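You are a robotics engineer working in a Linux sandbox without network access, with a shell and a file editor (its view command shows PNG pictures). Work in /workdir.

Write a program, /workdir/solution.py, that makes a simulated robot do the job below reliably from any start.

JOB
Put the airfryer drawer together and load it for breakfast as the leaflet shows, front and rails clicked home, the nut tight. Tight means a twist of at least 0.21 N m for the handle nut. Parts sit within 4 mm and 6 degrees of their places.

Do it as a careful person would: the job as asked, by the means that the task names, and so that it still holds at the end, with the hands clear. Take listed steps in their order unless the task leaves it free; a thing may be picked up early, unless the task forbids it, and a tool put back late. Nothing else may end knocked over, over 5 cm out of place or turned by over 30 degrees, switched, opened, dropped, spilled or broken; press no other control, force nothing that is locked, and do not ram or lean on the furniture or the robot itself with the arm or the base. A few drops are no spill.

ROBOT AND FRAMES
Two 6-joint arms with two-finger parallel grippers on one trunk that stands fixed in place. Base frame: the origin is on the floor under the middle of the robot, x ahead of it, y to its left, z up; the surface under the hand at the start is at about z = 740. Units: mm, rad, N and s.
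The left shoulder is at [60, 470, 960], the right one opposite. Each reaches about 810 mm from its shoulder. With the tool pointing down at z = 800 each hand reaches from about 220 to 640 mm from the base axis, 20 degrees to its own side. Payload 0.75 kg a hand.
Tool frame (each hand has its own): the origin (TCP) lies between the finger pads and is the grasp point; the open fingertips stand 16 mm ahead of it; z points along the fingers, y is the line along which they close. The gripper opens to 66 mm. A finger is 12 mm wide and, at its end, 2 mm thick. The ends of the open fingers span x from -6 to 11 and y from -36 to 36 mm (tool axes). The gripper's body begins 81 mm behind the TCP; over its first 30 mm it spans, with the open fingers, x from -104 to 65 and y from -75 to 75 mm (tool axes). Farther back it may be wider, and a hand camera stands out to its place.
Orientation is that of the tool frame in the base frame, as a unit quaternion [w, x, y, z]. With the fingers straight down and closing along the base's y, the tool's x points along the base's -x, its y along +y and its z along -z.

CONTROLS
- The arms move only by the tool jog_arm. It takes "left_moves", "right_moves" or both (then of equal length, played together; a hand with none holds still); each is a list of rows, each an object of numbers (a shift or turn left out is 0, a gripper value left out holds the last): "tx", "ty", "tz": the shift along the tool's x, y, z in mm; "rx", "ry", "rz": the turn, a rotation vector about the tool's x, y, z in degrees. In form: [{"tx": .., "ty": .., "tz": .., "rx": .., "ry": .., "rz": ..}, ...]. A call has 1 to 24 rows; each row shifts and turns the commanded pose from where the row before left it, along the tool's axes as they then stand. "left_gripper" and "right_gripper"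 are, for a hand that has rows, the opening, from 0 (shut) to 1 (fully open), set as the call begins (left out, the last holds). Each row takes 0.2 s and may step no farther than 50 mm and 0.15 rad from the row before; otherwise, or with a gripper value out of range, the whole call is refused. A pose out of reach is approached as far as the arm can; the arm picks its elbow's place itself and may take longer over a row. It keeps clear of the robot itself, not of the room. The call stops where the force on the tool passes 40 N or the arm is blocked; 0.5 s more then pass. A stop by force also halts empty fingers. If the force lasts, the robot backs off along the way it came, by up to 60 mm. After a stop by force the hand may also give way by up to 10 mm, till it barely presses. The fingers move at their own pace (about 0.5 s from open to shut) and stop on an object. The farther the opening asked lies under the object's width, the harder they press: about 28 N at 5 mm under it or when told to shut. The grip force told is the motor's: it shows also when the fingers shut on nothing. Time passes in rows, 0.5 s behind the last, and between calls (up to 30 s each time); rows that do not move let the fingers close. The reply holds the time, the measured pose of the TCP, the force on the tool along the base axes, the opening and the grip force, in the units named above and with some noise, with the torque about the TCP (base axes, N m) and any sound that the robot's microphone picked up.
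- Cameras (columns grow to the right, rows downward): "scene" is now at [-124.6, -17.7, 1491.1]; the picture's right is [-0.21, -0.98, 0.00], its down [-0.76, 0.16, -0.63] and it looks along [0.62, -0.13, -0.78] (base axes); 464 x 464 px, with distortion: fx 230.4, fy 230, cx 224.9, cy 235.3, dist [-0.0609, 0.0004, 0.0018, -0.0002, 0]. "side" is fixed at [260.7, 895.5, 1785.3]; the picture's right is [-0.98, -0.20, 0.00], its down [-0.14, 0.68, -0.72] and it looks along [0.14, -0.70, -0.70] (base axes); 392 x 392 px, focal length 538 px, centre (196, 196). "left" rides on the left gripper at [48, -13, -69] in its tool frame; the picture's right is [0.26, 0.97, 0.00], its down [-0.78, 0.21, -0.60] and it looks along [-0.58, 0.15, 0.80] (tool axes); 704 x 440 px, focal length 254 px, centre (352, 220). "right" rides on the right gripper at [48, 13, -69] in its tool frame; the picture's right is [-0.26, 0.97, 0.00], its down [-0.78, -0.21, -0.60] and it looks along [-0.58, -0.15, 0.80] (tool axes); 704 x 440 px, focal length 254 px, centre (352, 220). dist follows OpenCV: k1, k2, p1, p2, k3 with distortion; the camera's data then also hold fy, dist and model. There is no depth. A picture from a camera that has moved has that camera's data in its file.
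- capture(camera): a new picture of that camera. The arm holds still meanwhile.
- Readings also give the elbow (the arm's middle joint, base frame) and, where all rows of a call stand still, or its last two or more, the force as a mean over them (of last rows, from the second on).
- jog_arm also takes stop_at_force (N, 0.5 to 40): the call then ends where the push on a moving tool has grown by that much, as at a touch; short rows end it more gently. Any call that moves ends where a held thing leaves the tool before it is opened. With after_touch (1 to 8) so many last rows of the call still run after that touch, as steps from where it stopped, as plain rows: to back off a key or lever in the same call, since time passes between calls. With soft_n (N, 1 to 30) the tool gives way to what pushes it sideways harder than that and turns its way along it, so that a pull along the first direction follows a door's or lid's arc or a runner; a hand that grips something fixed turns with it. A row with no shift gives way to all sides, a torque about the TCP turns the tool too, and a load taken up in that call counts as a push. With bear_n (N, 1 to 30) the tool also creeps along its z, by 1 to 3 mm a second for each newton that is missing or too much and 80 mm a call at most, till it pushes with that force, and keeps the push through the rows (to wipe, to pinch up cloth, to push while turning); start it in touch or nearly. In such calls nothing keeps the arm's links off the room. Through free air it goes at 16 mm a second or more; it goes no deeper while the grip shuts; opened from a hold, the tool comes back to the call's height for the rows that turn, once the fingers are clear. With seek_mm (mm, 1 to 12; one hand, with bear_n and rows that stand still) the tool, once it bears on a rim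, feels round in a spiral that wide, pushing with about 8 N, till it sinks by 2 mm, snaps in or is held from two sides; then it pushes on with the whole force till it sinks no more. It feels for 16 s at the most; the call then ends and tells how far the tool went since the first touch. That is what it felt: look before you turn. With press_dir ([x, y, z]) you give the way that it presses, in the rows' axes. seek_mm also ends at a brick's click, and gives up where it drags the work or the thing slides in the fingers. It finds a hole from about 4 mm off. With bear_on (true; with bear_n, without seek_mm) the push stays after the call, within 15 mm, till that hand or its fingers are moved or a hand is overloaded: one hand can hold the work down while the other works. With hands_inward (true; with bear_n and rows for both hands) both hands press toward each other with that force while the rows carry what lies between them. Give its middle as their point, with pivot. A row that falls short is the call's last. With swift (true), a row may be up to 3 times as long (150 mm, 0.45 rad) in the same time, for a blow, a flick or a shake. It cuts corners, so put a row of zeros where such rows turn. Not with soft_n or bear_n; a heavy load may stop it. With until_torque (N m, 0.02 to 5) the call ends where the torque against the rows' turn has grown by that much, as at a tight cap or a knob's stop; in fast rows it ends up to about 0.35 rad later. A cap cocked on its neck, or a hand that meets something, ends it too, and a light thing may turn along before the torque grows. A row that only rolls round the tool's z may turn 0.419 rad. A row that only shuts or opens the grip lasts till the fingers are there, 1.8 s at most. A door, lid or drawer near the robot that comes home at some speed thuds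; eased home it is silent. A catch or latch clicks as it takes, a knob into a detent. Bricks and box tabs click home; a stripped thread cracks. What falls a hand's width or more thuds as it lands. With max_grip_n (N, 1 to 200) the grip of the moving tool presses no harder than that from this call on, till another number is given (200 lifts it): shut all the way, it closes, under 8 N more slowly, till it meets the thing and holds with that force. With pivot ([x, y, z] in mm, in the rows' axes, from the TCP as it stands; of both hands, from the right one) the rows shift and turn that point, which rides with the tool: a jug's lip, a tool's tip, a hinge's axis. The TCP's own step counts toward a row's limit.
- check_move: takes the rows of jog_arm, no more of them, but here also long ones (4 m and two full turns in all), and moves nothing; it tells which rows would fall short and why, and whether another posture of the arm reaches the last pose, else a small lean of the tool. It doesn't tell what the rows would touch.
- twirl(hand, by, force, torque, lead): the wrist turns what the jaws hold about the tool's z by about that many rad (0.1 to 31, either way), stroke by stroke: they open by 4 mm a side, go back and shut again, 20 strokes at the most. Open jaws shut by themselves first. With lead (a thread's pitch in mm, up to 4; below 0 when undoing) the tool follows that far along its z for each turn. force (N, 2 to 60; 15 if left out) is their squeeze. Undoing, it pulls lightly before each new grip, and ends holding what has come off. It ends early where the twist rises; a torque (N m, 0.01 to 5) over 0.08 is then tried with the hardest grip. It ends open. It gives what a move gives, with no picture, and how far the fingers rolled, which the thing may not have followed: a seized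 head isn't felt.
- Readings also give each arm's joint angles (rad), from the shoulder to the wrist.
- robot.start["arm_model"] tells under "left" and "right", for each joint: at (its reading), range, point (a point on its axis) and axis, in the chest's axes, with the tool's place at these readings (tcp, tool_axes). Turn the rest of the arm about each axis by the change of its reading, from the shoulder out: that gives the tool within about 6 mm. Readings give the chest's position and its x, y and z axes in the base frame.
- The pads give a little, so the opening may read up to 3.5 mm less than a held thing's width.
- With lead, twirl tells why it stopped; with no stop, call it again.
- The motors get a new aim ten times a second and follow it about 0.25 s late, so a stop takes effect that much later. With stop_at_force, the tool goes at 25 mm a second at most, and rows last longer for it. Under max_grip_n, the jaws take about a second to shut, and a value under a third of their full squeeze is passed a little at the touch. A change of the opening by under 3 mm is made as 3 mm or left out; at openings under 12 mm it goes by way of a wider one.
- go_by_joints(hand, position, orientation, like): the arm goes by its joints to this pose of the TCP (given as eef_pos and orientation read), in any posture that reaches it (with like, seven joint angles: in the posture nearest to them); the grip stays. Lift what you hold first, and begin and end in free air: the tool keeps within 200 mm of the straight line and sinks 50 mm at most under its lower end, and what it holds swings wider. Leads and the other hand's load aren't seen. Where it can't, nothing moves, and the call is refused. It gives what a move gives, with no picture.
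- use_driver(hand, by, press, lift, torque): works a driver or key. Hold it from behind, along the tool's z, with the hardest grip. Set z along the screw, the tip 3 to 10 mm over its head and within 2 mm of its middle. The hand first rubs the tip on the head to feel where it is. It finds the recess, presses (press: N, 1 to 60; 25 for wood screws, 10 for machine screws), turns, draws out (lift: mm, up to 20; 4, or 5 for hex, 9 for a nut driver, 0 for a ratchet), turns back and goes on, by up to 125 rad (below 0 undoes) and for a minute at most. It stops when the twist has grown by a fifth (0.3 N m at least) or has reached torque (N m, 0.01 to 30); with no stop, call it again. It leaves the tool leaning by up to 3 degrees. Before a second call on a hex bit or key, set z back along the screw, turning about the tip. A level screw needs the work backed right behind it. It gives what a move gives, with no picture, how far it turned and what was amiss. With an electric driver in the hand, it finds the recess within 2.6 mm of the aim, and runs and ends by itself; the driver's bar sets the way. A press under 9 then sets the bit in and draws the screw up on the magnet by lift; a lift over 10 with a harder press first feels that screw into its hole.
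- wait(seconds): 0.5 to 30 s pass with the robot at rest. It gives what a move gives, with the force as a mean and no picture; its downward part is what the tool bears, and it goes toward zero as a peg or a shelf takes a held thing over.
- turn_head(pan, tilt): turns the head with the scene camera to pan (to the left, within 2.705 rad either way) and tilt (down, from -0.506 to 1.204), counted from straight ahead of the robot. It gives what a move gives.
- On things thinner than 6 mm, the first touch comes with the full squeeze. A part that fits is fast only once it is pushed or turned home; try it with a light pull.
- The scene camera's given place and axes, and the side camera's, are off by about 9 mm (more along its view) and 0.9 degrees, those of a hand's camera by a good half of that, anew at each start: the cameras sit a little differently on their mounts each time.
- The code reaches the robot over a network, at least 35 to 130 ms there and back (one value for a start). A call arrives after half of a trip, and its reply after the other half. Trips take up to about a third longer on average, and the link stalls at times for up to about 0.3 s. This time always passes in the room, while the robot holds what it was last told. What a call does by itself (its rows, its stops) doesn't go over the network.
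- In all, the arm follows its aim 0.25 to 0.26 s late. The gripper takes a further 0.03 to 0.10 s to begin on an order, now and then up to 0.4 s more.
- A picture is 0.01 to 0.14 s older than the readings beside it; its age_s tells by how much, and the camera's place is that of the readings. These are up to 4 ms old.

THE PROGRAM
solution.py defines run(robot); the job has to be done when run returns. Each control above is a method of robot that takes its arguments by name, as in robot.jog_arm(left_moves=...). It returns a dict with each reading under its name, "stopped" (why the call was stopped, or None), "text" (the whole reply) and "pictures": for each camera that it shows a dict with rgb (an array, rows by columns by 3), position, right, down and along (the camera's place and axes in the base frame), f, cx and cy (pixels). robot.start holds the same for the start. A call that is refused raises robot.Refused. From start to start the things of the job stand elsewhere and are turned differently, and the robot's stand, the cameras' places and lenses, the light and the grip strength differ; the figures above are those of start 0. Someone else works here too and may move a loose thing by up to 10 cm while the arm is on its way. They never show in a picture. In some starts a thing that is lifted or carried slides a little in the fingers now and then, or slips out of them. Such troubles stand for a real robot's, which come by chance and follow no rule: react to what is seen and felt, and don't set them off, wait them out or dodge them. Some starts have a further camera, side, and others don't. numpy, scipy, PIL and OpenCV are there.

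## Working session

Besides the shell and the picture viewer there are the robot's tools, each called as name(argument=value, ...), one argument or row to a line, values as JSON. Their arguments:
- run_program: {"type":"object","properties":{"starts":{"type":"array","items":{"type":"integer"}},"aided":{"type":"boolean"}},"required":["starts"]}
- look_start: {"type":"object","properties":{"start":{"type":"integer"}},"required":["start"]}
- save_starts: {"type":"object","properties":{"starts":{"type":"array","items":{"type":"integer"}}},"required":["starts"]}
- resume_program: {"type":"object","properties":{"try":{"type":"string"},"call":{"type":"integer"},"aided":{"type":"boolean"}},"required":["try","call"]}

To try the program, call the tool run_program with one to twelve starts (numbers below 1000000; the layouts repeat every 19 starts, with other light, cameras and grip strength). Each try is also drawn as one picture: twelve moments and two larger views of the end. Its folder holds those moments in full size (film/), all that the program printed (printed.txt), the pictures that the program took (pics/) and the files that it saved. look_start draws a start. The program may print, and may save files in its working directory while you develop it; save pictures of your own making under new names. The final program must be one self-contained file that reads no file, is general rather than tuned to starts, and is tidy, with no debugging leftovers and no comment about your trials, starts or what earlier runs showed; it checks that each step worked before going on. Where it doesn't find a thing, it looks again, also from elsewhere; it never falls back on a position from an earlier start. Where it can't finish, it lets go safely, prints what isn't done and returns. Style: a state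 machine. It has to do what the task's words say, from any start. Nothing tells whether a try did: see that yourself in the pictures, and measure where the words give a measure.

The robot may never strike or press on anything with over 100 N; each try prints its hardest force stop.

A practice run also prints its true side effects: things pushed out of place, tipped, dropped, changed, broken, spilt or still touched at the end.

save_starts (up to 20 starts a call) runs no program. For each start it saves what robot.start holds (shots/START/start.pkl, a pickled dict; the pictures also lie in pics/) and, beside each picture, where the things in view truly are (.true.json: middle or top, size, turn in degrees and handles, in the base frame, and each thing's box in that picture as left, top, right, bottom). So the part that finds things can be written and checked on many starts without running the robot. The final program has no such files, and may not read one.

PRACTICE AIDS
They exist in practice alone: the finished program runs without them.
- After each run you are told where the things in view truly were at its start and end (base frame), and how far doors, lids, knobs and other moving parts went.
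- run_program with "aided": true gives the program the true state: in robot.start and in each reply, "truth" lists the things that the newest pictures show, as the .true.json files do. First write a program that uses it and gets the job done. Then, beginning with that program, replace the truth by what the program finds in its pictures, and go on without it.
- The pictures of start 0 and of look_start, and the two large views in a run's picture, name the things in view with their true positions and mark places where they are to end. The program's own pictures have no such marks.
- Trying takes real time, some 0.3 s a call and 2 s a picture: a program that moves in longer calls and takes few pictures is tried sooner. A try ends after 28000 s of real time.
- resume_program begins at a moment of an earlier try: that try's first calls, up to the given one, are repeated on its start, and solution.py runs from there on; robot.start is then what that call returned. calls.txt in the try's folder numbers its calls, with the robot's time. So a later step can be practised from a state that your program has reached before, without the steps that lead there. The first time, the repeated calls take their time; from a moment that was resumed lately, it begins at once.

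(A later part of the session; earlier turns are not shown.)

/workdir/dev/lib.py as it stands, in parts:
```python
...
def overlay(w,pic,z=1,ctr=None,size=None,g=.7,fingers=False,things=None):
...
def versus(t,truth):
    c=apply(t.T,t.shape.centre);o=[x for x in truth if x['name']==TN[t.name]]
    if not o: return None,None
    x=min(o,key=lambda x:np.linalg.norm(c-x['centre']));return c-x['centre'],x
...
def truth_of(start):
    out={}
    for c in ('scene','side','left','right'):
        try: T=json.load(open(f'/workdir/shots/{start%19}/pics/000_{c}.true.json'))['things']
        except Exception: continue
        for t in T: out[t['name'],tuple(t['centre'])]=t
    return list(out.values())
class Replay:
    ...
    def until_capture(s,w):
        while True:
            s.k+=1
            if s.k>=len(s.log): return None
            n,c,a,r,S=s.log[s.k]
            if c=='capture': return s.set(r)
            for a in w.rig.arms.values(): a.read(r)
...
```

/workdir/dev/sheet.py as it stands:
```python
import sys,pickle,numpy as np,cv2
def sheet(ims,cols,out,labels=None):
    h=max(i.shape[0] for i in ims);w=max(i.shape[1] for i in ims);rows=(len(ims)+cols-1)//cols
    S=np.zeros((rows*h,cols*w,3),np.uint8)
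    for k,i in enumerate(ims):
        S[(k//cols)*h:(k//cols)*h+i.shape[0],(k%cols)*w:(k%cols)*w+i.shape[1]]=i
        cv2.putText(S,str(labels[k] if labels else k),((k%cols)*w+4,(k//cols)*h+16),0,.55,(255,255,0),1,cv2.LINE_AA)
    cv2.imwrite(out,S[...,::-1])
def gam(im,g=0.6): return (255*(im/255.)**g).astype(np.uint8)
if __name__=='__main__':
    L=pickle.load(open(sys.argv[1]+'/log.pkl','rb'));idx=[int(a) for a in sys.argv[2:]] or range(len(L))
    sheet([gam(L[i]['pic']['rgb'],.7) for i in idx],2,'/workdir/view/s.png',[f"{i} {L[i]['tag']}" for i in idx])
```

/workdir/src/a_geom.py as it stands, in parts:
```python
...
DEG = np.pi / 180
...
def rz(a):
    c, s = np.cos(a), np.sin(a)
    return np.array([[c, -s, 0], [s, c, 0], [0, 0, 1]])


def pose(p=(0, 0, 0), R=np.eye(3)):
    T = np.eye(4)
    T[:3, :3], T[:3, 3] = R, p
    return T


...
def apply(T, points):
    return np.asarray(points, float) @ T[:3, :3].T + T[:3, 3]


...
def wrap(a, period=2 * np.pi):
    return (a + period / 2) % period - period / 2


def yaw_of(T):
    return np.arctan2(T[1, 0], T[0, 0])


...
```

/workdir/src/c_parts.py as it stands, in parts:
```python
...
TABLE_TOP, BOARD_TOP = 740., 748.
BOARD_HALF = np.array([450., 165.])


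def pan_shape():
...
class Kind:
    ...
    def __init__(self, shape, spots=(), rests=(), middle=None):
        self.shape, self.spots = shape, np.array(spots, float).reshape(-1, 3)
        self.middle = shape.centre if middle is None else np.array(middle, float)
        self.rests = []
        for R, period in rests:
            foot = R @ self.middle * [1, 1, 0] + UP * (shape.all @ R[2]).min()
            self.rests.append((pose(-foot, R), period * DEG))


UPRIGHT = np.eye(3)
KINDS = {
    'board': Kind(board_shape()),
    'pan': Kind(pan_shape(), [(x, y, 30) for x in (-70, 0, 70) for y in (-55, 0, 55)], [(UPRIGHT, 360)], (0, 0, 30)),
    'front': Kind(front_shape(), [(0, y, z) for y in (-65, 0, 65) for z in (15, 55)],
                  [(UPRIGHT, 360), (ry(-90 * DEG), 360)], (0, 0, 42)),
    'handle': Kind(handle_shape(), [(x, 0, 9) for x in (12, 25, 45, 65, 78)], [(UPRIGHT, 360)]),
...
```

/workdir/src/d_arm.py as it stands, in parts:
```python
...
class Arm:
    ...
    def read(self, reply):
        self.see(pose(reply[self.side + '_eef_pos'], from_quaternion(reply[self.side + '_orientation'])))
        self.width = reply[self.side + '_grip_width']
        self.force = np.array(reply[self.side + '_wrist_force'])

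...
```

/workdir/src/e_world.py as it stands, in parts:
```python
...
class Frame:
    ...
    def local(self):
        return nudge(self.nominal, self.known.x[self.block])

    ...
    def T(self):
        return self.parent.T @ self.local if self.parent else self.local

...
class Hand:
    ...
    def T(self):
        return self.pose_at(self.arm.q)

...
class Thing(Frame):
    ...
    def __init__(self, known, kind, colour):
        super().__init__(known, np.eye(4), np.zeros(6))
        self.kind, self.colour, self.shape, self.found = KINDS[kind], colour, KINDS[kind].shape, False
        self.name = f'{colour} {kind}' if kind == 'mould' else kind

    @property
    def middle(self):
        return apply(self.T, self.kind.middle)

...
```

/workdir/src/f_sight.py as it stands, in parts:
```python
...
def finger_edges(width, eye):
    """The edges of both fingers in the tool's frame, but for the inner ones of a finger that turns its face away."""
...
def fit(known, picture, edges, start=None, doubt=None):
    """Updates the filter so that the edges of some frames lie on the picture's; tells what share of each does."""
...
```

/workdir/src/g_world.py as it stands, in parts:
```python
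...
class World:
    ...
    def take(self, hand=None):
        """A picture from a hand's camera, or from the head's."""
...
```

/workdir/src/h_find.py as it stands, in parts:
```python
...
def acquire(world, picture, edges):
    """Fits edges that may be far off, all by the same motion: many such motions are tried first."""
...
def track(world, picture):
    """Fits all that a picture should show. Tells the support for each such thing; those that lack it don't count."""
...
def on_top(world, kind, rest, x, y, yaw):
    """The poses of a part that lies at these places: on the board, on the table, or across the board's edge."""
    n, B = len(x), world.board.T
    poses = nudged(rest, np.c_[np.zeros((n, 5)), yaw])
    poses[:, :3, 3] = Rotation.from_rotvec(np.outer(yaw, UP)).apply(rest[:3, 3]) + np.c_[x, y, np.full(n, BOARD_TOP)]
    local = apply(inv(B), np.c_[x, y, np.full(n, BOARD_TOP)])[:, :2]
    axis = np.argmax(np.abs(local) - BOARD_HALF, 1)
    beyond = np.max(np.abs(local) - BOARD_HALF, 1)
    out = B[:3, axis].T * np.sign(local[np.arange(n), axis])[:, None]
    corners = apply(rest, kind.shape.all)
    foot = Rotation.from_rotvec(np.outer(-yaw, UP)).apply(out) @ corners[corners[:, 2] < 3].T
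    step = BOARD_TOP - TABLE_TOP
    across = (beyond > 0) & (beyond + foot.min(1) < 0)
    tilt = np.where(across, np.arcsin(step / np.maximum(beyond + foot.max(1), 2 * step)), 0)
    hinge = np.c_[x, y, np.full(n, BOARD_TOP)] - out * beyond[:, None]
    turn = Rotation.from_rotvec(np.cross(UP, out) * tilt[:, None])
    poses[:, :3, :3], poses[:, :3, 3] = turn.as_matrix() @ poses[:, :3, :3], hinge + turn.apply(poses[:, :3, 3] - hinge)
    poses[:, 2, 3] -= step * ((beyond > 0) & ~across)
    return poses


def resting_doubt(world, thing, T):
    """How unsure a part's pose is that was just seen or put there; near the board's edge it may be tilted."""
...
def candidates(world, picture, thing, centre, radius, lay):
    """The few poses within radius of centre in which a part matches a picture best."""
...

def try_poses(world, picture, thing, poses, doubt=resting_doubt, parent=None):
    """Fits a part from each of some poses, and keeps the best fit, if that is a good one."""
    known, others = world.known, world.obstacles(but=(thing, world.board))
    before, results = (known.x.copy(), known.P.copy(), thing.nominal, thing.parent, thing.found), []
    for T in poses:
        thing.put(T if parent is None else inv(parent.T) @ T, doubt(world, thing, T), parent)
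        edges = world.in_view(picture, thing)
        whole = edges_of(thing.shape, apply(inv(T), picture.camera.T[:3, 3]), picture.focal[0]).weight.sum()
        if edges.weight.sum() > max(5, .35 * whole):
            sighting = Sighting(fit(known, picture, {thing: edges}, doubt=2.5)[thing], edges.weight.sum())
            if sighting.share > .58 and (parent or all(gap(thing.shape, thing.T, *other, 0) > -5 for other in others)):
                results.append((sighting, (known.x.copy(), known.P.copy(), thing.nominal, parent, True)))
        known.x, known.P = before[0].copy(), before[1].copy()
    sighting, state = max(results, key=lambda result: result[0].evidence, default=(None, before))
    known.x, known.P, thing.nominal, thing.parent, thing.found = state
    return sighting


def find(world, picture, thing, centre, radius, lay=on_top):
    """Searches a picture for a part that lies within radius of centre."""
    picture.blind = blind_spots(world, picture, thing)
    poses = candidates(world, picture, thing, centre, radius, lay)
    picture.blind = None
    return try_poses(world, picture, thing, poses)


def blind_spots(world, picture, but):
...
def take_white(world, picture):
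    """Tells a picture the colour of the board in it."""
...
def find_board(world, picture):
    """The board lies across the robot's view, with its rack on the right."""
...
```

run_program(
  starts=[133,135,136,138,140,141,143,144,148,149,150],
  aided=true,
)

```text
start 133: the program ran to its end; ended at 76 s after 33 calls; force stops 0; side effects: none; picture: runs/012_start133/film.png
truly, at the start (base frame, mm): fryer pan middle [495.0, -111.0, 789.0], turned -90.0 degrees; drawer handle middle [365.0, -280.0, 757.0], turned -90.0 degrees; crisper plate middle [535.0, 117.0, 773.0], turned -19.0 degrees; teal egg mould middle [280.0, 211.0, 768.0], turned -127.0 degrees; orange egg mould middle [352.0, 76.0, 768.0], turned -170.0 degrees; orange egg mould middle [360.0, 167.0, 768.0], turned 88.0 degrees; teal egg mould middle [411.0, 311.0, 768.0], turned 70.0 degrees; sausage spit middle [436.0, -405.0, 763.0], turned -90.0 degrees; sausage spit middle [436.0, -445.0, 763.0], turned -90.0 degrees; sausage spit middle [436.0, -485.0, 763.0], turned -90.0 degrees; sausage spit middle [436.0, -525.0, 763.0], turned -90.0 degrees; drawer front middle [500.0, -304.0, 790.0], turned -90.0 degrees; handle nut middle [308.0, -280.0, 755.0], turned -90.0 degrees; notched rail middle [365.0, -100.0, 761.0], turned -90.0 degrees; notched rail middle [322.0, -116.0, 753.0], turned 82.0 degrees; white kitchen board middle [440.0, -120.0, 755.0], turned -90.0 degrees
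truly, at the end (base frame, mm): fryer pan middle [495.0, -111.0, 789.0], turned -90.0 degrees; drawer handle middle [365.0, -280.0, 757.0], turned -90.0 degrees; crisper plate middle [535.0, 117.0, 773.0], turned -19.0 degrees; teal egg mould middle [280.0, 211.0, 768.0], turned -127.0 degrees; orange egg mould middle [352.0, 76.0, 768.0], turned -170.0 degrees; orange egg mould middle [360.0, 167.0, 768.0], turned 88.0 degrees; teal egg mould middle [411.0, 311.0, 768.0], turned 70.0 degrees; sausage spit middle [436.0, -405.0, 763.0], turned -90.0 degrees; sausage spit middle [436.0, -445.0, 763.0], turned -90.0 degrees; sausage spit middle [436.0, -485.0, 763.0], turned -90.0 degrees; sausage spit middle [436.0, -525.0, 763.0], turned -90.0 degrees; drawer front middle [500.0, -304.0, 790.0], turned -90.0 degrees; handle nut middle [308.0, -280.0, 755.0], turned -90.0 degrees; notched rail middle [365.0, -100.0, 761.0], turned -90.0 degrees; notched rail middle [322.0, -116.0, 753.0], turned 82.0 degrees; orange t-shirt middle [634.0, 554.0, 775.0], its own corners (two of the hem, then the upper outer ends) [[694.0, 578.0, 741.0], [643.0, 531.0, 741.0], [528.0, 565.0, 741.0], [610.0, 593.0, 741.0]], the middle of its top edge [618.0, 575.0, 817.0], 17% lying open

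start 135: the program ran to its end; ended at 59 s after 31 calls; force stops 0; side effects: none; picture: runs/012_start135/film.png
truly, at the start (base frame, mm): fryer pan middle [588.0, -123.0, 789.0], turned 131.0 degrees; drawer handle middle [417.0, -290.0, 757.0], turned -88.0 degrees; crisper plate middle [599.0, 176.0, 769.0], turned 176.0 degrees; teal egg mould middle [322.0, 49.0, 768.0], turned -21.0 degrees; orange egg mould middle [321.0, 221.0, 768.0], turned -70.0 degrees; orange egg mould middle [475.0, 300.0, 768.0], turned -176.0 degrees; teal egg mould middle [478.0, 380.0, 760.0], turned 146.0 degrees; sausage spit middle [491.0, -413.0, 763.0], turned -88.0 degrees; sausage spit middle [493.0, -453.0, 763.0], turned -88.0 degrees; sausage spit middle [494.0, -492.0, 763.0], turned -88.0 degrees; sausage spit middle [495.0, -532.0, 763.0], turned -88.0 degrees; drawer front middle [552.0, -310.0, 790.0], turned -88.0 degrees; handle nut middle [343.0, -303.0, 755.0], turned 43.0 degrees; notched rail middle [411.0, -110.0, 761.0], turned -88.0 degrees; notched rail middle [359.0, -112.0, 761.0], turned -88.0 degrees; white kitchen board middle [486.0, -128.0, 755.0], turned -88.0 degrees
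truly, at the end (base frame, mm): fryer pan middle [588.0, -123.0, 789.0], turned 131.0 degrees; drawer handle middle [417.0, -290.0, 757.0], turned -88.0 degrees; crisper plate middle [599.0, 176.0, 769.0], turned 176.0 degrees; teal egg mould middle [322.0, 49.0, 768.0], turned -21.0 degrees; orange egg mould middle [321.0, 221.0, 768.0], turned -70.0 degrees; orange egg mould middle [475.0, 300.0, 768.0], turned -176.0 degrees; teal egg mould middle [478.0, 380.0, 760.0], turned 146.0 degrees; sausage spit middle [491.0, -413.0, 763.0], turned -88.0 degrees; sausage spit middle [493.0, -453.0, 763.0], turned -88.0 degrees; sausage spit middle [494.0, -492.0, 763.0], turned -88.0 degrees; sausage spit middle [495.0, -532.0, 763.0], turned -88.0 degrees; drawer front middle [552.0, -310.0, 790.0], turned -88.0 degrees; handle nut middle [343.0, -303.0, 755.0], turned 43.0 degrees; notched rail middle [411.0, -110.0, 761.0], turned -88.0 degrees; notched rail middle [359.0, -112.0, 761.0], turned -88.0 degrees

start 136: the program ran to its end; ended at 70 s after 33 calls; force stops 0; side effects: none; picture: runs/012_start136/film.png
truly, at the start (base frame, mm): fryer pan middle [623.0, -132.0, 789.0], turned 96.0 degrees; drawer handle middle [315.0, -375.0, 755.0], turned 106.0 degrees; crisper plate middle [589.0, 145.0, 773.0], turned 146.0 degrees; teal egg mould middle [360.0, 281.0, 768.0], turned 158.0 degrees; orange egg mould middle [327.0, 155.0, 768.0], turned 35.0 degrees; orange egg mould middle [409.0, 185.0, 768.0], turned 164.0 degrees; teal egg mould middle [482.0, 335.0, 768.0], turned -140.0 degrees; sausage spit middle [486.0, -398.0, 763.0], turned -90.0 degrees; sausage spit middle [486.0, -438.0, 763.0], turned -90.0 degrees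; sausage spit middle [486.0, -478.0, 763.0], turned -90.0 degrees; sausage spit middle [486.0, -518.0, 763.0], turned -90.0 degrees; drawer front middle [550.0, -297.0, 790.0], turned -90.0 degrees; handle nut middle [358.0, -273.0, 755.0], turned -90.0 degrees; notched rail middle [414.0, -93.0, 761.0], turned -90.0 degrees; notched rail middle [355.0, -78.0, 753.0], turned -100.0 degrees; white kitchen board middle [489.0, -113.0, 755.0], turned -90.0 degrees
truly, at the end (base frame, mm): fryer pan middle [623.0, -132.0, 789.0], turned 96.0 degrees; drawer handle middle [315.0, -375.0, 755.0], turned 106.0 degrees; crisper plate middle [589.0, 145.0, 773.0], turned 146.0 degrees; teal egg mould middle [360.0, 281.0, 768.0], turned 158.0 degrees; orange egg mould middle [327.0, 155.0, 768.0], turned 35.0 degrees; orange egg mould middle [409.0, 185.0, 768.0], turned 164.0 degrees; teal egg mould middle [482.0, 335.0, 768.0], turned -140.0 degrees; sausage spit middle [486.0, -398.0, 763.0], turned -90.0 degrees; sausage spit middle [486.0, -438.0, 763.0], turned -90.0 degrees; sausage spit middle [486.0, -478.0, 763.0], turned -90.0 degrees; sausage spit middle [486.0, -518.0, 763.0], turned -90.0 degrees; drawer front middle [550.0, -297.0, 790.0], turned -90.0 degrees; handle nut middle [358.0, -273.0, 755.0], turned -90.0 degrees; notched rail middle [414.0, -93.0, 761.0], turned -90.0 degrees; notched rail middle [355.0, -78.0, 753.0], turned -100.0 degrees

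start 138: the program ran to its end; ended at 74 s after 33 calls; force stops 0; side effects: none; picture: runs/012_start138/film.png
truly, at the start (base frame, mm): fryer pan middle [538.0, -15.0, 789.0], turned 178.0 degrees; drawer handle middle [437.0, -258.0, 757.0], turned -4.0 degrees; crisper plate middle [570.0, 361.0, 769.0], turned -29.0 degrees; teal egg mould middle [466.0, 156.0, 768.0], turned -66.0 degrees; orange egg mould middle [325.0, 323.0, 768.0], turned 121.0 degrees; orange egg mould middle [401.0, 306.0, 768.0], turned -91.0 degrees; teal egg mould middle [402.0, 386.0, 768.0], turned -91.0 degrees; sausage spit middle [476.0, -304.0, 763.0], turned -91.0 degrees; sausage spit middle [475.0, -344.0, 763.0], turned -91.0 degrees; sausage spit middle [475.0, -384.0, 763.0], turned -91.0 degrees; sausage spit middle [474.0, -424.0, 763.0], turned -91.0 degrees; drawer front middle [541.0, -204.0, 790.0], turned -91.0 degrees; handle nut middle [330.0, -175.0, 755.0], turned 89.0 degrees; notched rail middle [408.0, 1.0, 761.0], turned -91.0 degrees; notched rail middle [343.0, 5.0, 753.0], turned -90.0 degrees; white kitchen board middle [482.0, -20.0, 755.0], turned -91.0 degrees
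truly, at the end (base frame, mm): fryer pan middle [538.0, -15.0, 789.0], turned 178.0 degrees; drawer handle middle [437.0, -258.0, 757.0], turned -4.0 degrees; crisper plate middle [570.0, 361.0, 769.0], turned -29.0 degrees; teal egg mould middle [466.0, 156.0, 768.0], turned -66.0 degrees; orange egg mould middle [325.0, 323.0, 768.0], turned 121.0 degrees; orange egg mould middle [401.0, 306.0, 768.0], turned -91.0 degrees; teal egg mould middle [402.0, 386.0, 768.0], turned -91.0 degrees; sausage spit middle [476.0, -304.0, 763.0], turned -91.0 degrees; sausage spit middle [475.0, -344.0, 763.0], turned -91.0 degrees; sausage spit middle [475.0, -384.0, 763.0], turned -91.0 degrees; sausage spit middle [474.0, -424.0, 763.0], turned -91.0 degrees; drawer front middle [541.0, -204.0, 790.0], turned -91.0 degrees; handle nut middle [330.0, -175.0, 755.0], turned 89.0 degrees; notched rail middle [408.0, 1.0, 761.0], turned -91.0 degrees; notched rail middle [343.0, 5.0, 753.0], turned -90.0 degrees

start 140: the program ran to its end; ended at 72 s after 33 calls; force stops 0; side effects: none; picture: runs/012_start140/film.png
truly, at the start (base frame, mm): fryer pan middle [590.0, -210.0, 789.0], turned -163.0 degrees; drawer handle middle [415.0, -330.0, 757.0], turned -90.0 degrees; crisper plate middle [623.0, 112.0, 769.0], turned -105.0 degrees; teal egg mould middle [386.0, 294.0, 765.0], turned -38.0 degrees; orange egg mould middle [315.0, 60.0, 766.0], turned 121.0 degrees; orange egg mould middle [485.0, 294.0, 765.0], turned -70.0 degrees; teal egg mould middle [407.0, 151.0, 768.0], turned -33.0 degrees; sausage spit middle [486.0, -455.0, 763.0], turned -90.0 degrees; sausage spit middle [486.0, -495.0, 763.0], turned -90.0 degrees; sausage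 spit middle [486.0, -535.0, 763.0], turned -90.0 degrees; sausage spit middle [486.0, -575.0, 763.0], turned -90.0 degrees; drawer front middle [550.0, -354.0, 790.0], turned -90.0 degrees; handle nut middle [358.0, -330.0, 755.0], turned -90.0 degrees; notched rail middle [403.0, -139.0, 753.0], turned 87.0 degrees; notched rail middle [363.0, -150.0, 761.0], turned -90.0 degrees; white kitchen board middle [490.0, -170.0, 755.0], turned -90.0 degrees
truly, at the end (base frame, mm): fryer pan middle [590.0, -210.0, 789.0], turned -163.0 degrees; drawer handle middle [415.0, -330.0, 757.0], turned -90.0 degrees; crisper plate middle [623.0, 112.0, 769.0], turned -105.0 degrees; teal egg mould middle [386.0, 294.0, 765.0], turned -38.0 degrees; orange egg mould middle [315.0, 60.0, 766.0], turned 121.0 degrees; orange egg mould middle [485.0, 294.0, 765.0], turned -70.0 degrees; teal egg mould middle [407.0, 151.0, 768.0], turned -33.0 degrees; sausage spit middle [486.0, -455.0, 763.0], turned -90.0 degrees; sausage spit middle [486.0, -495.0, 763.0], turned -90.0 degrees; sausage spit middle [486.0, -535.0, 763.0], turned -90.0 degrees; sausage spit middle [486.0, -575.0, 763.0], turned -90.0 degrees; drawer front middle [550.0, -354.0, 790.0], turned -90.0 degrees; handle nut middle [358.0, -330.0, 755.0], turned -90.0 degrees; notched rail middle [403.0, -139.0, 753.0], turned 87.0 degrees; notched rail middle [363.0, -150.0, 761.0], turned -90.0 degrees

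start 141: the program ran to its end; ended at 63 s after 31 calls; force stops 0; side effects: none; picture: runs/012_start141/film.png
truly, at the start (base frame, mm): fryer pan middle [610.0, 56.0, 789.0], turned -102.0 degrees; drawer handle middle [351.0, -220.0, 757.0], turned 176.0 degrees; crisper plate middle [572.0, 382.0, 773.0], turned 82.0 degrees; teal egg mould middle [327.0, 328.0, 768.0], turned 30.0 degrees; orange egg mould middle [365.0, 179.0, 768.0], turned 87.0 degrees; orange egg mould middle [405.0, 341.0, 768.0], turned -91.0 degrees; teal egg mould middle [428.0, 534.0, 760.0], turned -120.0 degrees; sausage spit middle [474.0, -270.0, 763.0], turned -91.0 degrees; sausage spit middle [473.0, -310.0, 763.0], turned -91.0 degrees; sausage spit middle [472.0, -350.0, 763.0], turned -91.0 degrees; sausage spit middle [471.0, -390.0, 763.0], turned -91.0 degrees; drawer front middle [540.0, -171.0, 790.0], turned -91.0 degrees; handle nut middle [348.0, -143.0, 755.0], turned -91.0 degrees; notched rail middle [409.0, 36.0, 761.0], turned -91.0 degrees; notched rail middle [357.0, 37.0, 761.0], turned -91.0 degrees; white kitchen board middle [484.0, 15.0, 755.0], turned -91.0 degrees
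truly, at the end (base frame, mm): fryer pan middle [610.0, 56.0, 789.0], turned -102.0 degrees; drawer handle middle [351.0, -220.0, 757.0], turned 176.0 degrees; crisper plate middle [572.0, 382.0, 773.0], turned 82.0 degrees; teal egg mould middle [327.0, 328.0, 768.0], turned 30.0 degrees; orange egg mould middle [365.0, 179.0, 768.0], turned 87.0 degrees; orange egg mould middle [405.0, 341.0, 768.0], turned -91.0 degrees; teal egg mould middle [428.0, 534.0, 760.0], turned -120.0 degrees; sausage spit middle [474.0, -270.0, 763.0], turned -91.0 degrees; sausage spit middle [473.0, -310.0, 763.0], turned -91.0 degrees; sausage spit middle [472.0, -350.0, 763.0], turned -91.0 degrees; sausage spit middle [471.0, -390.0, 763.0], turned -91.0 degrees; drawer front middle [540.0, -171.0, 790.0], turned -91.0 degrees; handle nut middle [348.0, -143.0, 755.0], turned -91.0 degrees; notched rail middle [409.0, 36.0, 761.0], turned -91.0 degrees; notched rail middle [357.0, 37.0, 761.0], turned -91.0 degrees

start 143: the program ran to its end; ended at 73 s after 33 calls; force stops 0; side effects: none; picture: runs/012_start143/film.png
truly, at the start (base frame, mm): fryer pan middle [545.0, -69.0, 789.0], turned 60.0 degrees; drawer handle middle [265.0, -385.0, 754.0], turned 91.0 degrees; crisper plate middle [534.0, 286.0, 773.0], turned -49.0 degrees; teal egg mould middle [277.0, 139.0, 768.0], turned 36.0 degrees; orange egg mould middle [404.0, 125.0, 768.0], turned 133.0 degrees; orange egg mould middle [355.0, 255.0, 768.0], turned -90.0 degrees; teal egg mould middle [354.0, 377.0, 768.0], turned 105.0 degrees; sausage spit middle [436.0, -355.0, 763.0], turned -90.0 degrees; sausage spit middle [436.0, -395.0, 763.0], turned -90.0 degrees; sausage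 spit middle [436.0, -435.0, 763.0], turned -90.0 degrees; sausage spit middle [436.0, -475.0, 763.0], turned -90.0 degrees; drawer front middle [500.0, -254.0, 790.0], turned -90.0 degrees; handle nut middle [294.0, -215.0, 755.0], turned -100.0 degrees; notched rail middle [365.0, -50.0, 761.0], turned -90.0 degrees; notched rail middle [313.0, -50.0, 761.0], turned -90.0 degrees; white kitchen board middle [440.0, -70.0, 755.0], turned -90.0 degrees
truly, at the end (base frame, mm): fryer pan middle [545.0, -69.0, 789.0], turned 60.0 degrees; drawer handle middle [265.0, -385.0, 754.0], turned 91.0 degrees; crisper plate middle [534.0, 286.0, 773.0], turned -49.0 degrees; teal egg mould middle [277.0, 139.0, 768.0], turned 36.0 degrees; orange egg mould middle [404.0, 125.0, 768.0], turned 133.0 degrees; orange egg mould middle [355.0, 255.0, 768.0], turned -90.0 degrees; teal egg mould middle [354.0, 377.0, 768.0], turned 105.0 degrees; sausage spit middle [436.0, -355.0, 763.0], turned -90.0 degrees; sausage spit middle [436.0, -395.0, 763.0], turned -90.0 degrees; sausage spit middle [436.0, -435.0, 763.0], turned -90.0 degrees; sausage spit middle [436.0, -475.0, 763.0], turned -90.0 degrees; drawer front middle [500.0, -254.0, 790.0], turned -90.0 degrees; handle nut middle [294.0, -215.0, 755.0], turned -100.0 degrees; notched rail middle [365.0, -50.0, 761.0], turned -90.0 degrees; notched rail middle [313.0, -50.0, 761.0], turned -90.0 degrees

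start 144: the program ran to its end; ended at 74 s after 33 calls; force stops 0; side effects: none; picture: runs/012_start144/film.png
truly, at the start (base frame, mm): fryer pan middle [579.0, -33.0, 789.0], turned 72.0 degrees; drawer handle middle [410.0, -162.0, 757.0], turned -77.0 degrees; crisper plate middle [605.0, 207.0, 769.0], turned -7.0 degrees; teal egg mould middle [315.0, 184.0, 766.0], turned -6.0 degrees; orange egg mould middle [313.0, 411.0, 765.0], turned -103.0 degrees; orange egg mould middle [491.0, 523.0, 760.0], turned -116.0 degrees; teal egg mould middle [439.0, 396.0, 768.0], turned -94.0 degrees; sausage spit middle [486.0, -305.0, 763.0], turned -90.0 degrees; sausage spit middle [486.0, -345.0, 763.0], turned -90.0 degrees; sausage spit middle [486.0, -385.0, 763.0], turned -90.0 degrees; sausage spit middle [486.0, -425.0, 763.0], turned -90.0 degrees; drawer front middle [550.0, -204.0, 790.0], turned -90.0 degrees; handle nut middle [358.0, -180.0, 755.0], turned -90.0 degrees; notched rail middle [433.0, 11.0, 753.0], turned 97.0 degrees; notched rail middle [363.0, 0.0, 761.0], turned -90.0 degrees; white kitchen board middle [490.0, -20.0, 755.0], turned -90.0 degrees
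truly, at the end (base frame, mm): fryer pan middle [579.0, -33.0, 789.0], turned 72.0 degrees; drawer handle middle [410.0, -162.0, 757.0], turned -77.0 degrees; crisper plate middle [605.0, 207.0, 769.0], turned -7.0 degrees; teal egg mould middle [315.0, 184.0, 766.0], turned -6.0 degrees; orange egg mould middle [313.0, 411.0, 765.0], turned -103.0 degrees; orange egg mould middle [491.0, 523.0, 760.0], turned -116.0 degrees; teal egg mould middle [439.0, 396.0, 768.0], turned -94.0 degrees; sausage spit middle [486.0, -305.0, 763.0], turned -90.0 degrees; sausage spit middle [486.0, -345.0, 763.0], turned -90.0 degrees; sausage spit middle [486.0, -385.0, 763.0], turned -90.0 degrees; sausage spit middle [486.0, -425.0, 763.0], turned -90.0 degrees; drawer front middle [550.0, -204.0, 790.0], turned -90.0 degrees; handle nut middle [358.0, -180.0, 755.0], turned -90.0 degrees; notched rail middle [433.0, 11.0, 753.0], turned 97.0 degrees; notched rail middle [363.0, 0.0, 761.0], turned -90.0 degrees

start 148: the program ran to its end; ended at 75 s after 33 calls; force stops 0; side effects: none; picture: runs/012_start148/film.png
truly, at the start (base frame, mm): fryer pan middle [572.0, -29.0, 789.0], turned 77.0 degrees; drawer handle middle [305.0, -165.0, 749.0], turned 97.0 degrees; crisper plate middle [590.0, 237.0, 773.0], turned -151.0 degrees; teal egg mould middle [341.0, 111.0, 768.0], turned -32.0 degrees; orange egg mould middle [357.0, 200.0, 768.0], turned 21.0 degrees; orange egg mould middle [397.0, 288.0, 768.0], turned -88.0 degrees; teal egg mould middle [444.0, 409.0, 768.0], turned 59.0 degrees; sausage spit middle [495.0, -319.0, 763.0], turned -88.0 degrees; sausage spit middle [497.0, -359.0, 763.0], turned -88.0 degrees; sausage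 spit middle [498.0, -399.0, 763.0], turned -88.0 degrees; sausage spit middle [499.0, -439.0, 763.0], turned -88.0 degrees; drawer front middle [557.0, -217.0, 790.0], turned -88.0 degrees; handle nut middle [369.0, -216.0, 755.0], turned -102.0 degrees; notched rail middle [416.0, -17.0, 761.0], turned -88.0 degrees; notched rail middle [364.0, -18.0, 761.0], turned -88.0 degrees; white kitchen board middle [491.0, -34.0, 755.0], turned -88.0 degrees
truly, at the end (base frame, mm): fryer pan middle [572.0, -29.0, 789.0], turned 77.0 degrees; drawer handle middle [305.0, -165.0, 749.0], turned 97.0 degrees; crisper plate middle [590.0, 237.0, 773.0], turned -151.0 degrees; teal egg mould middle [341.0, 111.0, 768.0], turned -32.0 degrees; orange egg mould middle [357.0, 200.0, 768.0], turned 21.0 degrees; orange egg mould middle [397.0, 288.0, 768.0], turned -88.0 degrees; teal egg mould middle [444.0, 409.0, 768.0], turned 59.0 degrees; sausage spit middle [495.0, -319.0, 763.0], turned -88.0 degrees; sausage spit middle [497.0, -359.0, 763.0], turned -88.0 degrees; sausage spit middle [498.0, -399.0, 763.0], turned -88.0 degrees; sausage spit middle [499.0, -439.0, 763.0], turned -88.0 degrees; drawer front middle [557.0, -217.0, 790.0], turned -88.0 degrees; handle nut middle [369.0, -216.0, 755.0], turned -102.0 degrees; notched rail middle [416.0, -17.0, 761.0], turned -88.0 degrees; notched rail middle [364.0, -18.0, 761.0], turned -88.0 degrees

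start 149: the program ran to its end; ended at 72 s after 33 calls; force stops 0; side effects: none; picture: runs/012_start149/film.png
truly, at the start (base frame, mm): fryer pan middle [623.0, 130.0, 789.0], turned -88.0 degrees; drawer handle middle [344.0, -271.0, 757.0], turned -70.0 degrees; crisper plate middle [557.0, 342.0, 773.0], turned -89.0 degrees; teal egg mould middle [369.0, 229.0, 768.0], turned 3.0 degrees; orange egg mould middle [305.0, 412.0, 765.0], turned 9.0 degrees; orange egg mould middle [400.0, 403.0, 768.0], turned -89.0 degrees; teal egg mould middle [515.0, 483.0, 768.0], turned -18.0 degrees; sausage spit middle [494.0, -204.0, 763.0], turned -89.0 degrees; sausage spit middle [495.0, -244.0, 763.0], turned -89.0 degrees; sausage spit middle [496.0, -284.0, 763.0], turned -89.0 degrees; sausage spit middle [496.0, -324.0, 763.0], turned -89.0 degrees; drawer front middle [545.0, -58.0, 772.0], turned 14.0 degrees; handle nut middle [363.0, -82.0, 755.0], turned -89.0 degrees; notched rail middle [411.0, 44.0, 753.0], turned -102.0 degrees; notched rail middle [365.0, 98.0, 761.0], turned -89.0 degrees; white kitchen board middle [492.0, 80.0, 755.0], turned -89.0 degrees
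truly, at the end (base frame, mm): fryer pan middle [623.0, 130.0, 789.0], turned -88.0 degrees; drawer handle middle [344.0, -271.0, 757.0], turned -70.0 degrees; crisper plate middle [557.0, 342.0, 773.0], turned -89.0 degrees; teal egg mould middle [369.0, 229.0, 768.0], turned 3.0 degrees; orange egg mould middle [305.0, 412.0, 765.0], turned 9.0 degrees; orange egg mould middle [400.0, 403.0, 768.0], turned -89.0 degrees; teal egg mould middle [515.0, 483.0, 768.0], turned -18.0 degrees; sausage spit middle [494.0, -204.0, 763.0], turned -89.0 degrees; sausage spit middle [495.0, -244.0, 763.0], turned -89.0 degrees; sausage spit middle [496.0, -284.0, 763.0], turned -89.0 degrees; sausage spit middle [496.0, -324.0, 763.0], turned -89.0 degrees; drawer front middle [545.0, -58.0, 772.0], turned 14.0 degrees; handle nut middle [363.0, -82.0, 755.0], turned -89.0 degrees; notched rail middle [411.0, 44.0, 753.0], turned -102.0 degrees; notched rail middle [365.0, 98.0, 761.0], turned -89.0 degrees

start 150: the program ran to its end; ended at 68 s after 33 calls; force stops 0; side effects: none; picture: runs/012_start150/film.png
truly, at the start (base frame, mm): fryer pan middle [596.0, -104.0, 789.0], turned 0.0 degrees; drawer handle middle [309.0, -408.0, 754.0], turned 77.0 degrees; crisper plate middle [625.0, 154.0, 769.0], turned -97.0 degrees; teal egg mould middle [431.0, 60.0, 768.0], turned 56.0 degrees; orange egg mould middle [343.0, 130.0, 768.0], turned -17.0 degrees; orange egg mould middle [405.0, 205.0, 768.0], turned -90.0 degrees; teal egg mould middle [449.0, 297.0, 768.0], turned 129.0 degrees; sausage spit middle [486.0, -405.0, 763.0], turned -90.0 degrees; sausage spit middle [486.0, -445.0, 763.0], turned -90.0 degrees; sausage spit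 middle [486.0, -485.0, 763.0], turned -90.0 degrees; sausage spit middle [486.0, -525.0, 763.0], turned -90.0 degrees; drawer front middle [550.0, -304.0, 790.0], turned -90.0 degrees; handle nut middle [358.0, -280.0, 755.0], turned -90.0 degrees; notched rail middle [415.0, -100.0, 761.0], turned -90.0 degrees; notched rail middle [363.0, -100.0, 761.0], turned -90.0 degrees; white kitchen board middle [490.0, -120.0, 755.0], turned -90.0 degrees
truly, at the end (base frame, mm): fryer pan middle [596.0, -104.0, 789.0], turned 0.0 degrees; drawer handle middle [309.0, -408.0, 754.0], turned 77.0 degrees; crisper plate middle [625.0, 154.0, 769.0], turned -97.0 degrees; teal egg mould middle [431.0, 60.0, 768.0], turned 56.0 degrees; orange egg mould middle [343.0, 130.0, 768.0], turned -17.0 degrees; orange egg mould middle [405.0, 205.0, 768.0], turned -90.0 degrees; teal egg mould middle [449.0, 297.0, 768.0], turned 129.0 degrees; sausage spit middle [486.0, -405.0, 763.0], turned -90.0 degrees; sausage spit middle [486.0, -445.0, 763.0], turned -90.0 degrees; sausage spit middle [486.0, -485.0, 763.0], turned -90.0 degrees; sausage spit middle [486.0, -525.0, 763.0], turned -90.0 degrees; drawer front middle [550.0, -304.0, 790.0], turned -90.0 degrees; handle nut middle [358.0, -280.0, 755.0], turned -90.0 degrees; notched rail middle [415.0, -100.0, 761.0], turned -90.0 degrees; notched rail middle [363.0, -100.0, 761.0], turned -90.0 degrees
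```

```bash
cd /workdir; python3 - <<'E'
p='/workdir/src/h_find.py';s=open(p).read()
s=s.replace('''    poses[:, 2, 3] -= step * ((beyond > 0) & ~across)
    return poses
''','''    poses[:, 2, 3] -= step * ((beyond > 0) & ~across)
    if kind is KINDS['spit']:
        poses[:, 2, 3] += RACK_RISE * (np.abs(local - RACK_MIDDLE) < RACK_HALF).all(1)
    return poses
''')
s=s.replace('''def try_poses(world, picture, thing, poses, doubt=resting_doubt, parent=None):''','''def try_poses(world, picture, thing, poses, doubt=resting_doubt, parent=None, plain=.55):''')
s=s.replace("max(5, .35 * whole)","max(5, plain * whole)")
s=s.replace('''    known.x, known.P, thing.nominal, thing.parent, thing.found = state
    return sighting
''','''    known.x, known.P, thing.nominal, thing.parent, thing.found = state
    if sighting:
        thing.best = sighting
    return sighting
''')
s+='''

def take_stock(world, picture, parts):
    """Checks loose parts against a picture, and searches it for those that are missing."""
    seen = track(world, picture)
    take_white(world, picture)
    below = np.r_[picture.camera.T[:2, 3], BOARD_TOP]
    for part in parts:
        if part in seen and seen[part].amount > .8 * part.best.amount:
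            if not find(world, picture, part, part.middle, 25) and seen[part].share < .5:
                part.found = False
        if not part.found:
            find(world, picture, part, *((below, 420) if picture.camera.parent else (world.board.T[:3, 3], 560)))
'''
s=s.replace('''    poses = candidates(world, picture, thing, centre, radius, lay)
    picture.blind = None
''','''    poses = candidates(world, picture, thing, centre, radius, lay)
    picture.blind = None
    if thing.found and np.linalg.norm(thing.middle[:2] - centre[:2]) < radius:
        poses = [thing.T] + [T for T in poses if not thing.kind.alike(T, thing.T)]
''')
open(p,'w').write(s)
p='/workdir/src/c_parts.py';s=open(p).read()
s=s.replace('''BOARD_HALF = np.array([450., 165.])
''','''BOARD_HALF = np.array([450., 165.])
RACK_MIDDLE, RACK_HALF, RACK_RISE = np.array([345., -4.]), np.array([83., 40.]), 4.
''')
s=s.replace('''            self.rests.append((pose(-foot, R), period * DEG))
''','''            self.rests.append((pose(-foot, R), period * DEG))
        period = self.rests[0][1] if rests else 2 * np.pi
        self.twins = [pose(R=rz(a)) for a in np.arange(0, 6.28, period or np.pi / 18)]

    def alike(self, A, B, within=3.):
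        """Whether two poses put the part in about the same place."""
        ends = self.shape.centre + np.eye(3) * self.shape.radius / 3
        return min(np.linalg.norm(apply(A @ twin, ends) - apply(B, ends), axis=1).max() for twin in self.twins) < within
''')
open(p,'w').write(s)
p='/workdir/src/e_world.py';s=open(p).read()
s=s.replace('''        self.name = f'{colour} {kind}' if kind == 'mould' else kind
''','''        self.name, self.best = f'{colour} {kind}' if kind == 'mould' else kind, None
''')
open(p,'w').write(s)
E
cat > dev/det1.py <<'E'
from lib import *
def judge(w,truth):
    errs={t:versus(t,truth) for t in w.parts if t.found};off=np.median([e[0] for e in errs.values()],0);bad=[]
    A=np.array([apply(t.T,t.shape.centre)[:2]-[450,0] for t in errs]);E=np.array([e[0][:2] for e in errs.values()]);ok=np.linalg.norm(E-off[:2],axis=1)<20
    M=np.c_[A,np.ones(len(A))];co=np.linalg.lstsq(M[ok],E[ok],rcond=None)[0]
    for k,(t,(e,x)) in enumerate(errs.items()):
        r=np.r_[E[k]-M[k]@co,e[2]];per=t.kind.rests[0][1]
        dy=wrap(yaw_of(t.T)-x['yaw']*DEG,per)/DEG if per else 0
        if np.abs(r).max()>3.5 or abs(dy)>4: bad.append(f'{t.name}{np.round(r).astype(int)}y{dy:.0f}({t.best.share:.2f}/{t.best.amount:.0f})')
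    return f'off {np.round(off).astype(int)} '+' '.join(bad+[t.name+' MISSING' for t in w.parts if not t.found])
if __name__=='__main__':
  V='-v' in sys.argv
  for s in [int(a) for a in sys.argv[1:] if a!='-v']:
    R=Replay(f'start{s}');w=World(R);n=0;truth=truth_of(s);t0=time.time();ims=[]
    while (name:=R.until_capture(w)):
        h=w.hands.get(name);pic=w.take(h);t1=time.time()
        if n<4:
            e={h:finger_edges(h.arm.width,h.camera.local[:3,3])}
            sup=acquire(w,pic,e) if n%2==0 else fit(w.known,pic,e)
        else:
            if n==4: find_board(w,pic)
            take_stock(w,pic,[w.pan,w.front,w.nut]+w.moulds+w.spits if n==4 else w.parts)
            ims.append(overlay(w,pic,.75) if h else overlay(w,pic,1.5,size=(528,330)))
            if V: print(n,name,'%.1fs'%(time.time()-t1),judge(w,truth))
        n+=1
    print(s,'%.0fs'%(time.time()-t0),judge(w,truth))
  sheet(ims,3,'/workdir/view/s.png')
E
cd dev; OMP_NUM_THREADS=1 python3 det1.py 133 -v
```

```text
4 scene 3.4s off [ 5 11  0] handle MISSING plate MISSING rail MISSING rail MISSING
5 left 3.9s off [ 5 11  0] 
6 left 1.2s off [ 5 10  0] 
7 left 1.1s off [5 9 0] 
8 left 1.2s off [5 9 0] 
9 right 1.8s off [5 9 0] 
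10 right 0.8s off [4 9 0] 
11 right 0.9s off [4 9 0] 
12 right 0.9s off [4 8 0] 
133 16s off [4 8 0] 
```

View /workdir/view/s.png

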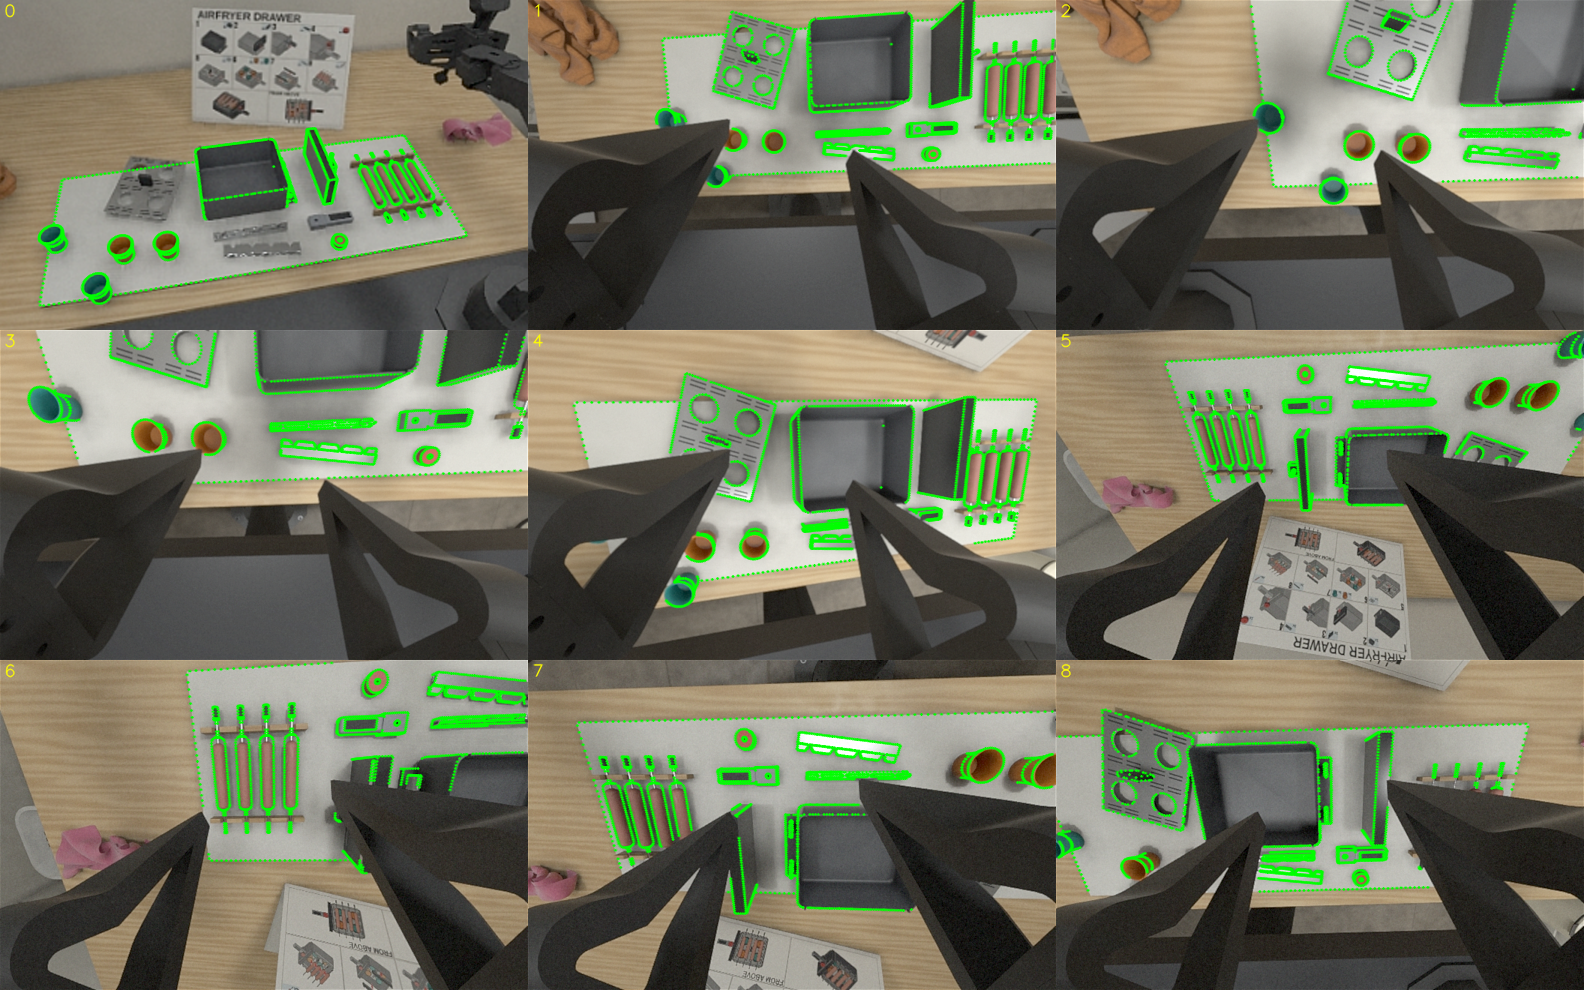

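```bash
cd /workdir/dev; export OMP_NUM_THREADS=1 OPENBLAS_NUM_THREADS=1; (python3 det1.py 135 136 138 140 141 > /tmp/a.txt 2>&1 &  python3 det1.py 143 144 148 149 150 > /tmp/b.txt 2>&1; wait); cat /tmp/a.txt /tmp/b.txt
```

```text
135 19s off [ 7 11  0] spit[8 0 0]y0(0.72/38)
136 17s off [1 9 0] rail[-1 -4 -8]y0(0.60/44)
138 16s off [15  4  0] spit[-1 -4  0]y1(0.71/40)
140 15s off [10 14  0] 
141 16s off [19 18  0] front[5 5 0]y2(0.78/79) handle[-8  1 -2]y0(0.84/31) nut[-5 -1  0]y0(0.83/11) plate[-9  1  1]y0(0.80/122) teal mould[ 5 -1 -2]y0(0.65/22) teal mould[-7 -2  0]y0(0.72/21) orange mould[ 6 -1  0]y0(0.67/22) rail[-3  4  0]y-0(0.77/75) rail[ 3 -5  0]y-0(0.79/55) spit[11 -1  0]y1(0.82/36)
143 20s off [11 -5  0] 
144 16s off [11  2  0] 
148 14s off [ 18 -10   0] plate[ 1  4 -6]y-1(0.74/114)
149 17s off [ 3 -2  0] front[ 0 -1 -1]y-11(0.83/88) handle[445 381  -8]y47(0.58/14)
150 18s off [29  7  0] handle[389 627  -1]y98(0.60/16) rail[212 173  -4]y84(0.63/65) plate MISSING
```

```bash
cd /workdir/dev; export OMP_NUM_THREADS=1 OPENBLAS_NUM_THREADS=1; python3 det1.py 150 -v | cut -c1-330; cp ../view/s.png ../view/a.png; python3 det1.py 141 -v | cut -c1-330
```

```text
4 scene 3.4s off [30  6  0] spit[0 1 0]y179(0.80/10) handle MISSING nut MISSING plate MISSING rail MISSING rail MISSING
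5 left 3.9s off [29  7  0] handle[295 563   3]y95(0.68/29) rail[183 180   0]y83(0.65/48) plate MISSING
6 left 1.3s off [30  7  0] handle[305 561   2]y-83(0.63/31) rail[217 172   0]y85(0.72/40) plate MISSING
7 left 1.8s off [29  7  0] handle[387 629  -1]y98(0.60/16) rail[217 171   0]y84(0.72/40) plate MISSING
8 left 1.3s off [29  7  0] handle[387 630  -1]y98(0.60/16) rail[210 174  -1]y85(0.63/65) plate MISSING
9 right 1.6s off [29  7  0] handle[387 629  -1]y98(0.60/16) rail[211 174  -4]y84(0.63/65) plate MISSING
10 right 0.8s off [29  7  0] handle[387 629  -1]y98(0.60/16) rail[211 174  -4]y84(0.63/65) plate MISSING
11 right 1.0s off [29  7  0] handle[388 632  -1]y98(0.60/16) nut[0 4 0]y0(0.84/13) teal mould[0 7 0]y0(0.65/19) orange mould[ 0 -4 -1]y0(0.70/22) rail[211 176  -4]y84(0.63/65) plate MISSING
12 right 0.9s off [29  7  0] handle[389 627  -1]y98(0.60/16) rail[212 173  -4]y84(0.63/65) plate MISSING
150 17s off [29  7  0] handle[389 627  -1]y98(0.60/16) rail[212 173  -4]y84(0.63/65) plate MISSING
4 scene 3.7s off [17 25  0] spit[  2 -38   0]y-1(0.82/11) spit[  0 -38   0]y-0(0.83/11) spit[  0 -38   0]y-1(0.82/10) handle MISSING plate MISSING rail MISSING rail MISSING
5 left 2.7s off [18 24  0] spit[ -1 -39   0]y-1(0.68/17) spit[  7 -38   0]y179(0.80/12) spit[ -2 -38   0]y-0(0.82/10)
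6 left 0.7s off [16 24  0] pan[ 6 -2 -1]y0(0.84/26) plate[-4  2  1]y0(0.80/122) teal mould[10  0 -1]y0(0.84/12) teal mould[-5  1  0]y0(0.72/21) orange mould[-7 -3  0]y0(0.61/13) rail[4 0 0]y-1(0.83/58) rail[4 0 0]y-0(0.82/57) spit[-4  1  0]y-0(0.77/19) spit[ -5 -39   0]y-1(0.68/17) spit[  3 -38   0]y179(0.80/12) spit[ -7 -38   0
7 left 1.4s off [17 24  0] pan[16 21  0]y-180(0.74/59) front[ 4 -1  0]y-0(0.82/21) handle[-5  2  1]y-2(0.81/27) nut[-4  0  0]y0(0.80/11) teal mould[ 4  0 -1]y0(0.65/22) teal mould[-9  0  0]y0(0.72/21) orange mould[ 8 -1  0]y0(0.67/22) spit[ -3 -40   0]y-1(0.68/17) spit[  5 -39   0]y179(0.80/12) spit[ -5 -38   0]y-0(0.82/10)
8 left 0.6s off [17 24  0] pan[5 1 3]y-0(0.84/67) handle[-4  1  1]y-2(0.81/27) plate[-6  0  1]y0(0.80/122) teal mould[ 5  1 -1]y0(0.65/22) teal mould[-9  0  0]y0(0.72/21) orange mould[ 7 -1  0]y0(0.67/22) spit[ -4 -40   0]y-0(0.68/17) spit[  4 -40   0]y179(0.80/12) spit[ -6 -39   0]y-0(0.82/10)
9 right 1.5s off [16 24  0] pan[6 0 1]y0(0.83/61) handle[-4  1 -1]y-0(0.80/30) plate[-6  1  1]y0(0.80/122) teal mould[ 5  0 -2]y0(0.65/22) teal mould[-9  1  0]y0(0.72/21) orange mould[ 7 -1  0]y0(0.67/22) spit[ -5 -39   0]y-1(0.68/17) spit[  4 -39   0]y179(0.80/12) spit[ -6 -39   0]y-1(0.82/10)
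10 right 1.0s off [17 23  0] front[5 2 0]y2(0.78/79) handle[ 0 -4  1]y2(0.79/35) nut[-9  6  0]y0(0.85/10) plate[-6 -1  1]y0(0.80/122) teal mould[ 7 -1 -2]y0(0.65/22) teal mould[-4 -3  0]y0(0.72/21) orange mould[ 8 -1  0]y0(0.67/22) spit[10 -2  0]y1(0.82/36) spit[-1 -4  0]y1(0.80/36)
11 right 1.0s off [17 23  0] front[5 2 0]y2(0.78/79) handle[ 0 -5  1]y2(0.79/35) nut[-9  5  0]y0(0.85/13) plate[-6 -1  1]y0(0.80/122) teal mould[ 7  0 -2]y0(0.65/22) teal mould[-4 -2  0]y0(0.72/21) orange mould[ 8 -1  0]y0(0.67/22) spit[ 9 -3  0]y1(0.82/36) spit[-1 -5  0]y1(0.80/36)
12 right 1.0s off [19 18  0] front[5 5 0]y2(0.78/79) handle[-8  1 -2]y0(0.84/31) nut[-5 -1  0]y0(0.83/11) plate[-9  1  1]y0(0.80/122) teal mould[ 5 -1 -2]y0(0.65/22) teal mould[-7 -2  0]y0(0.72/21) orange mould[ 6 -1  0]y0(0.67/22) rail[-3  4  0]y-0(0.77/75) rail[ 3 -5  0]y-0(0.79/55) spit[11 -1  0]y1(0.82/36)
141 14s off [19 18  0] front[5 5 0]y2(0.78/79) handle[-8  1 -2]y0(0.84/31) nut[-5 -1  0]y0(0.83/11) plate[-9  1  1]y0(0.80/122) teal mould[ 5 -1 -2]y0(0.65/22) teal mould[-7 -2  0]y0(0.72/21) orange mould[ 6 -1  0]y0(0.67/22) rail[-3  4  0]y-0(0.77/75) rail[ 3 -5  0]y-0(0.79/55) spit[11 -1  0]y1(0.82/36)
```

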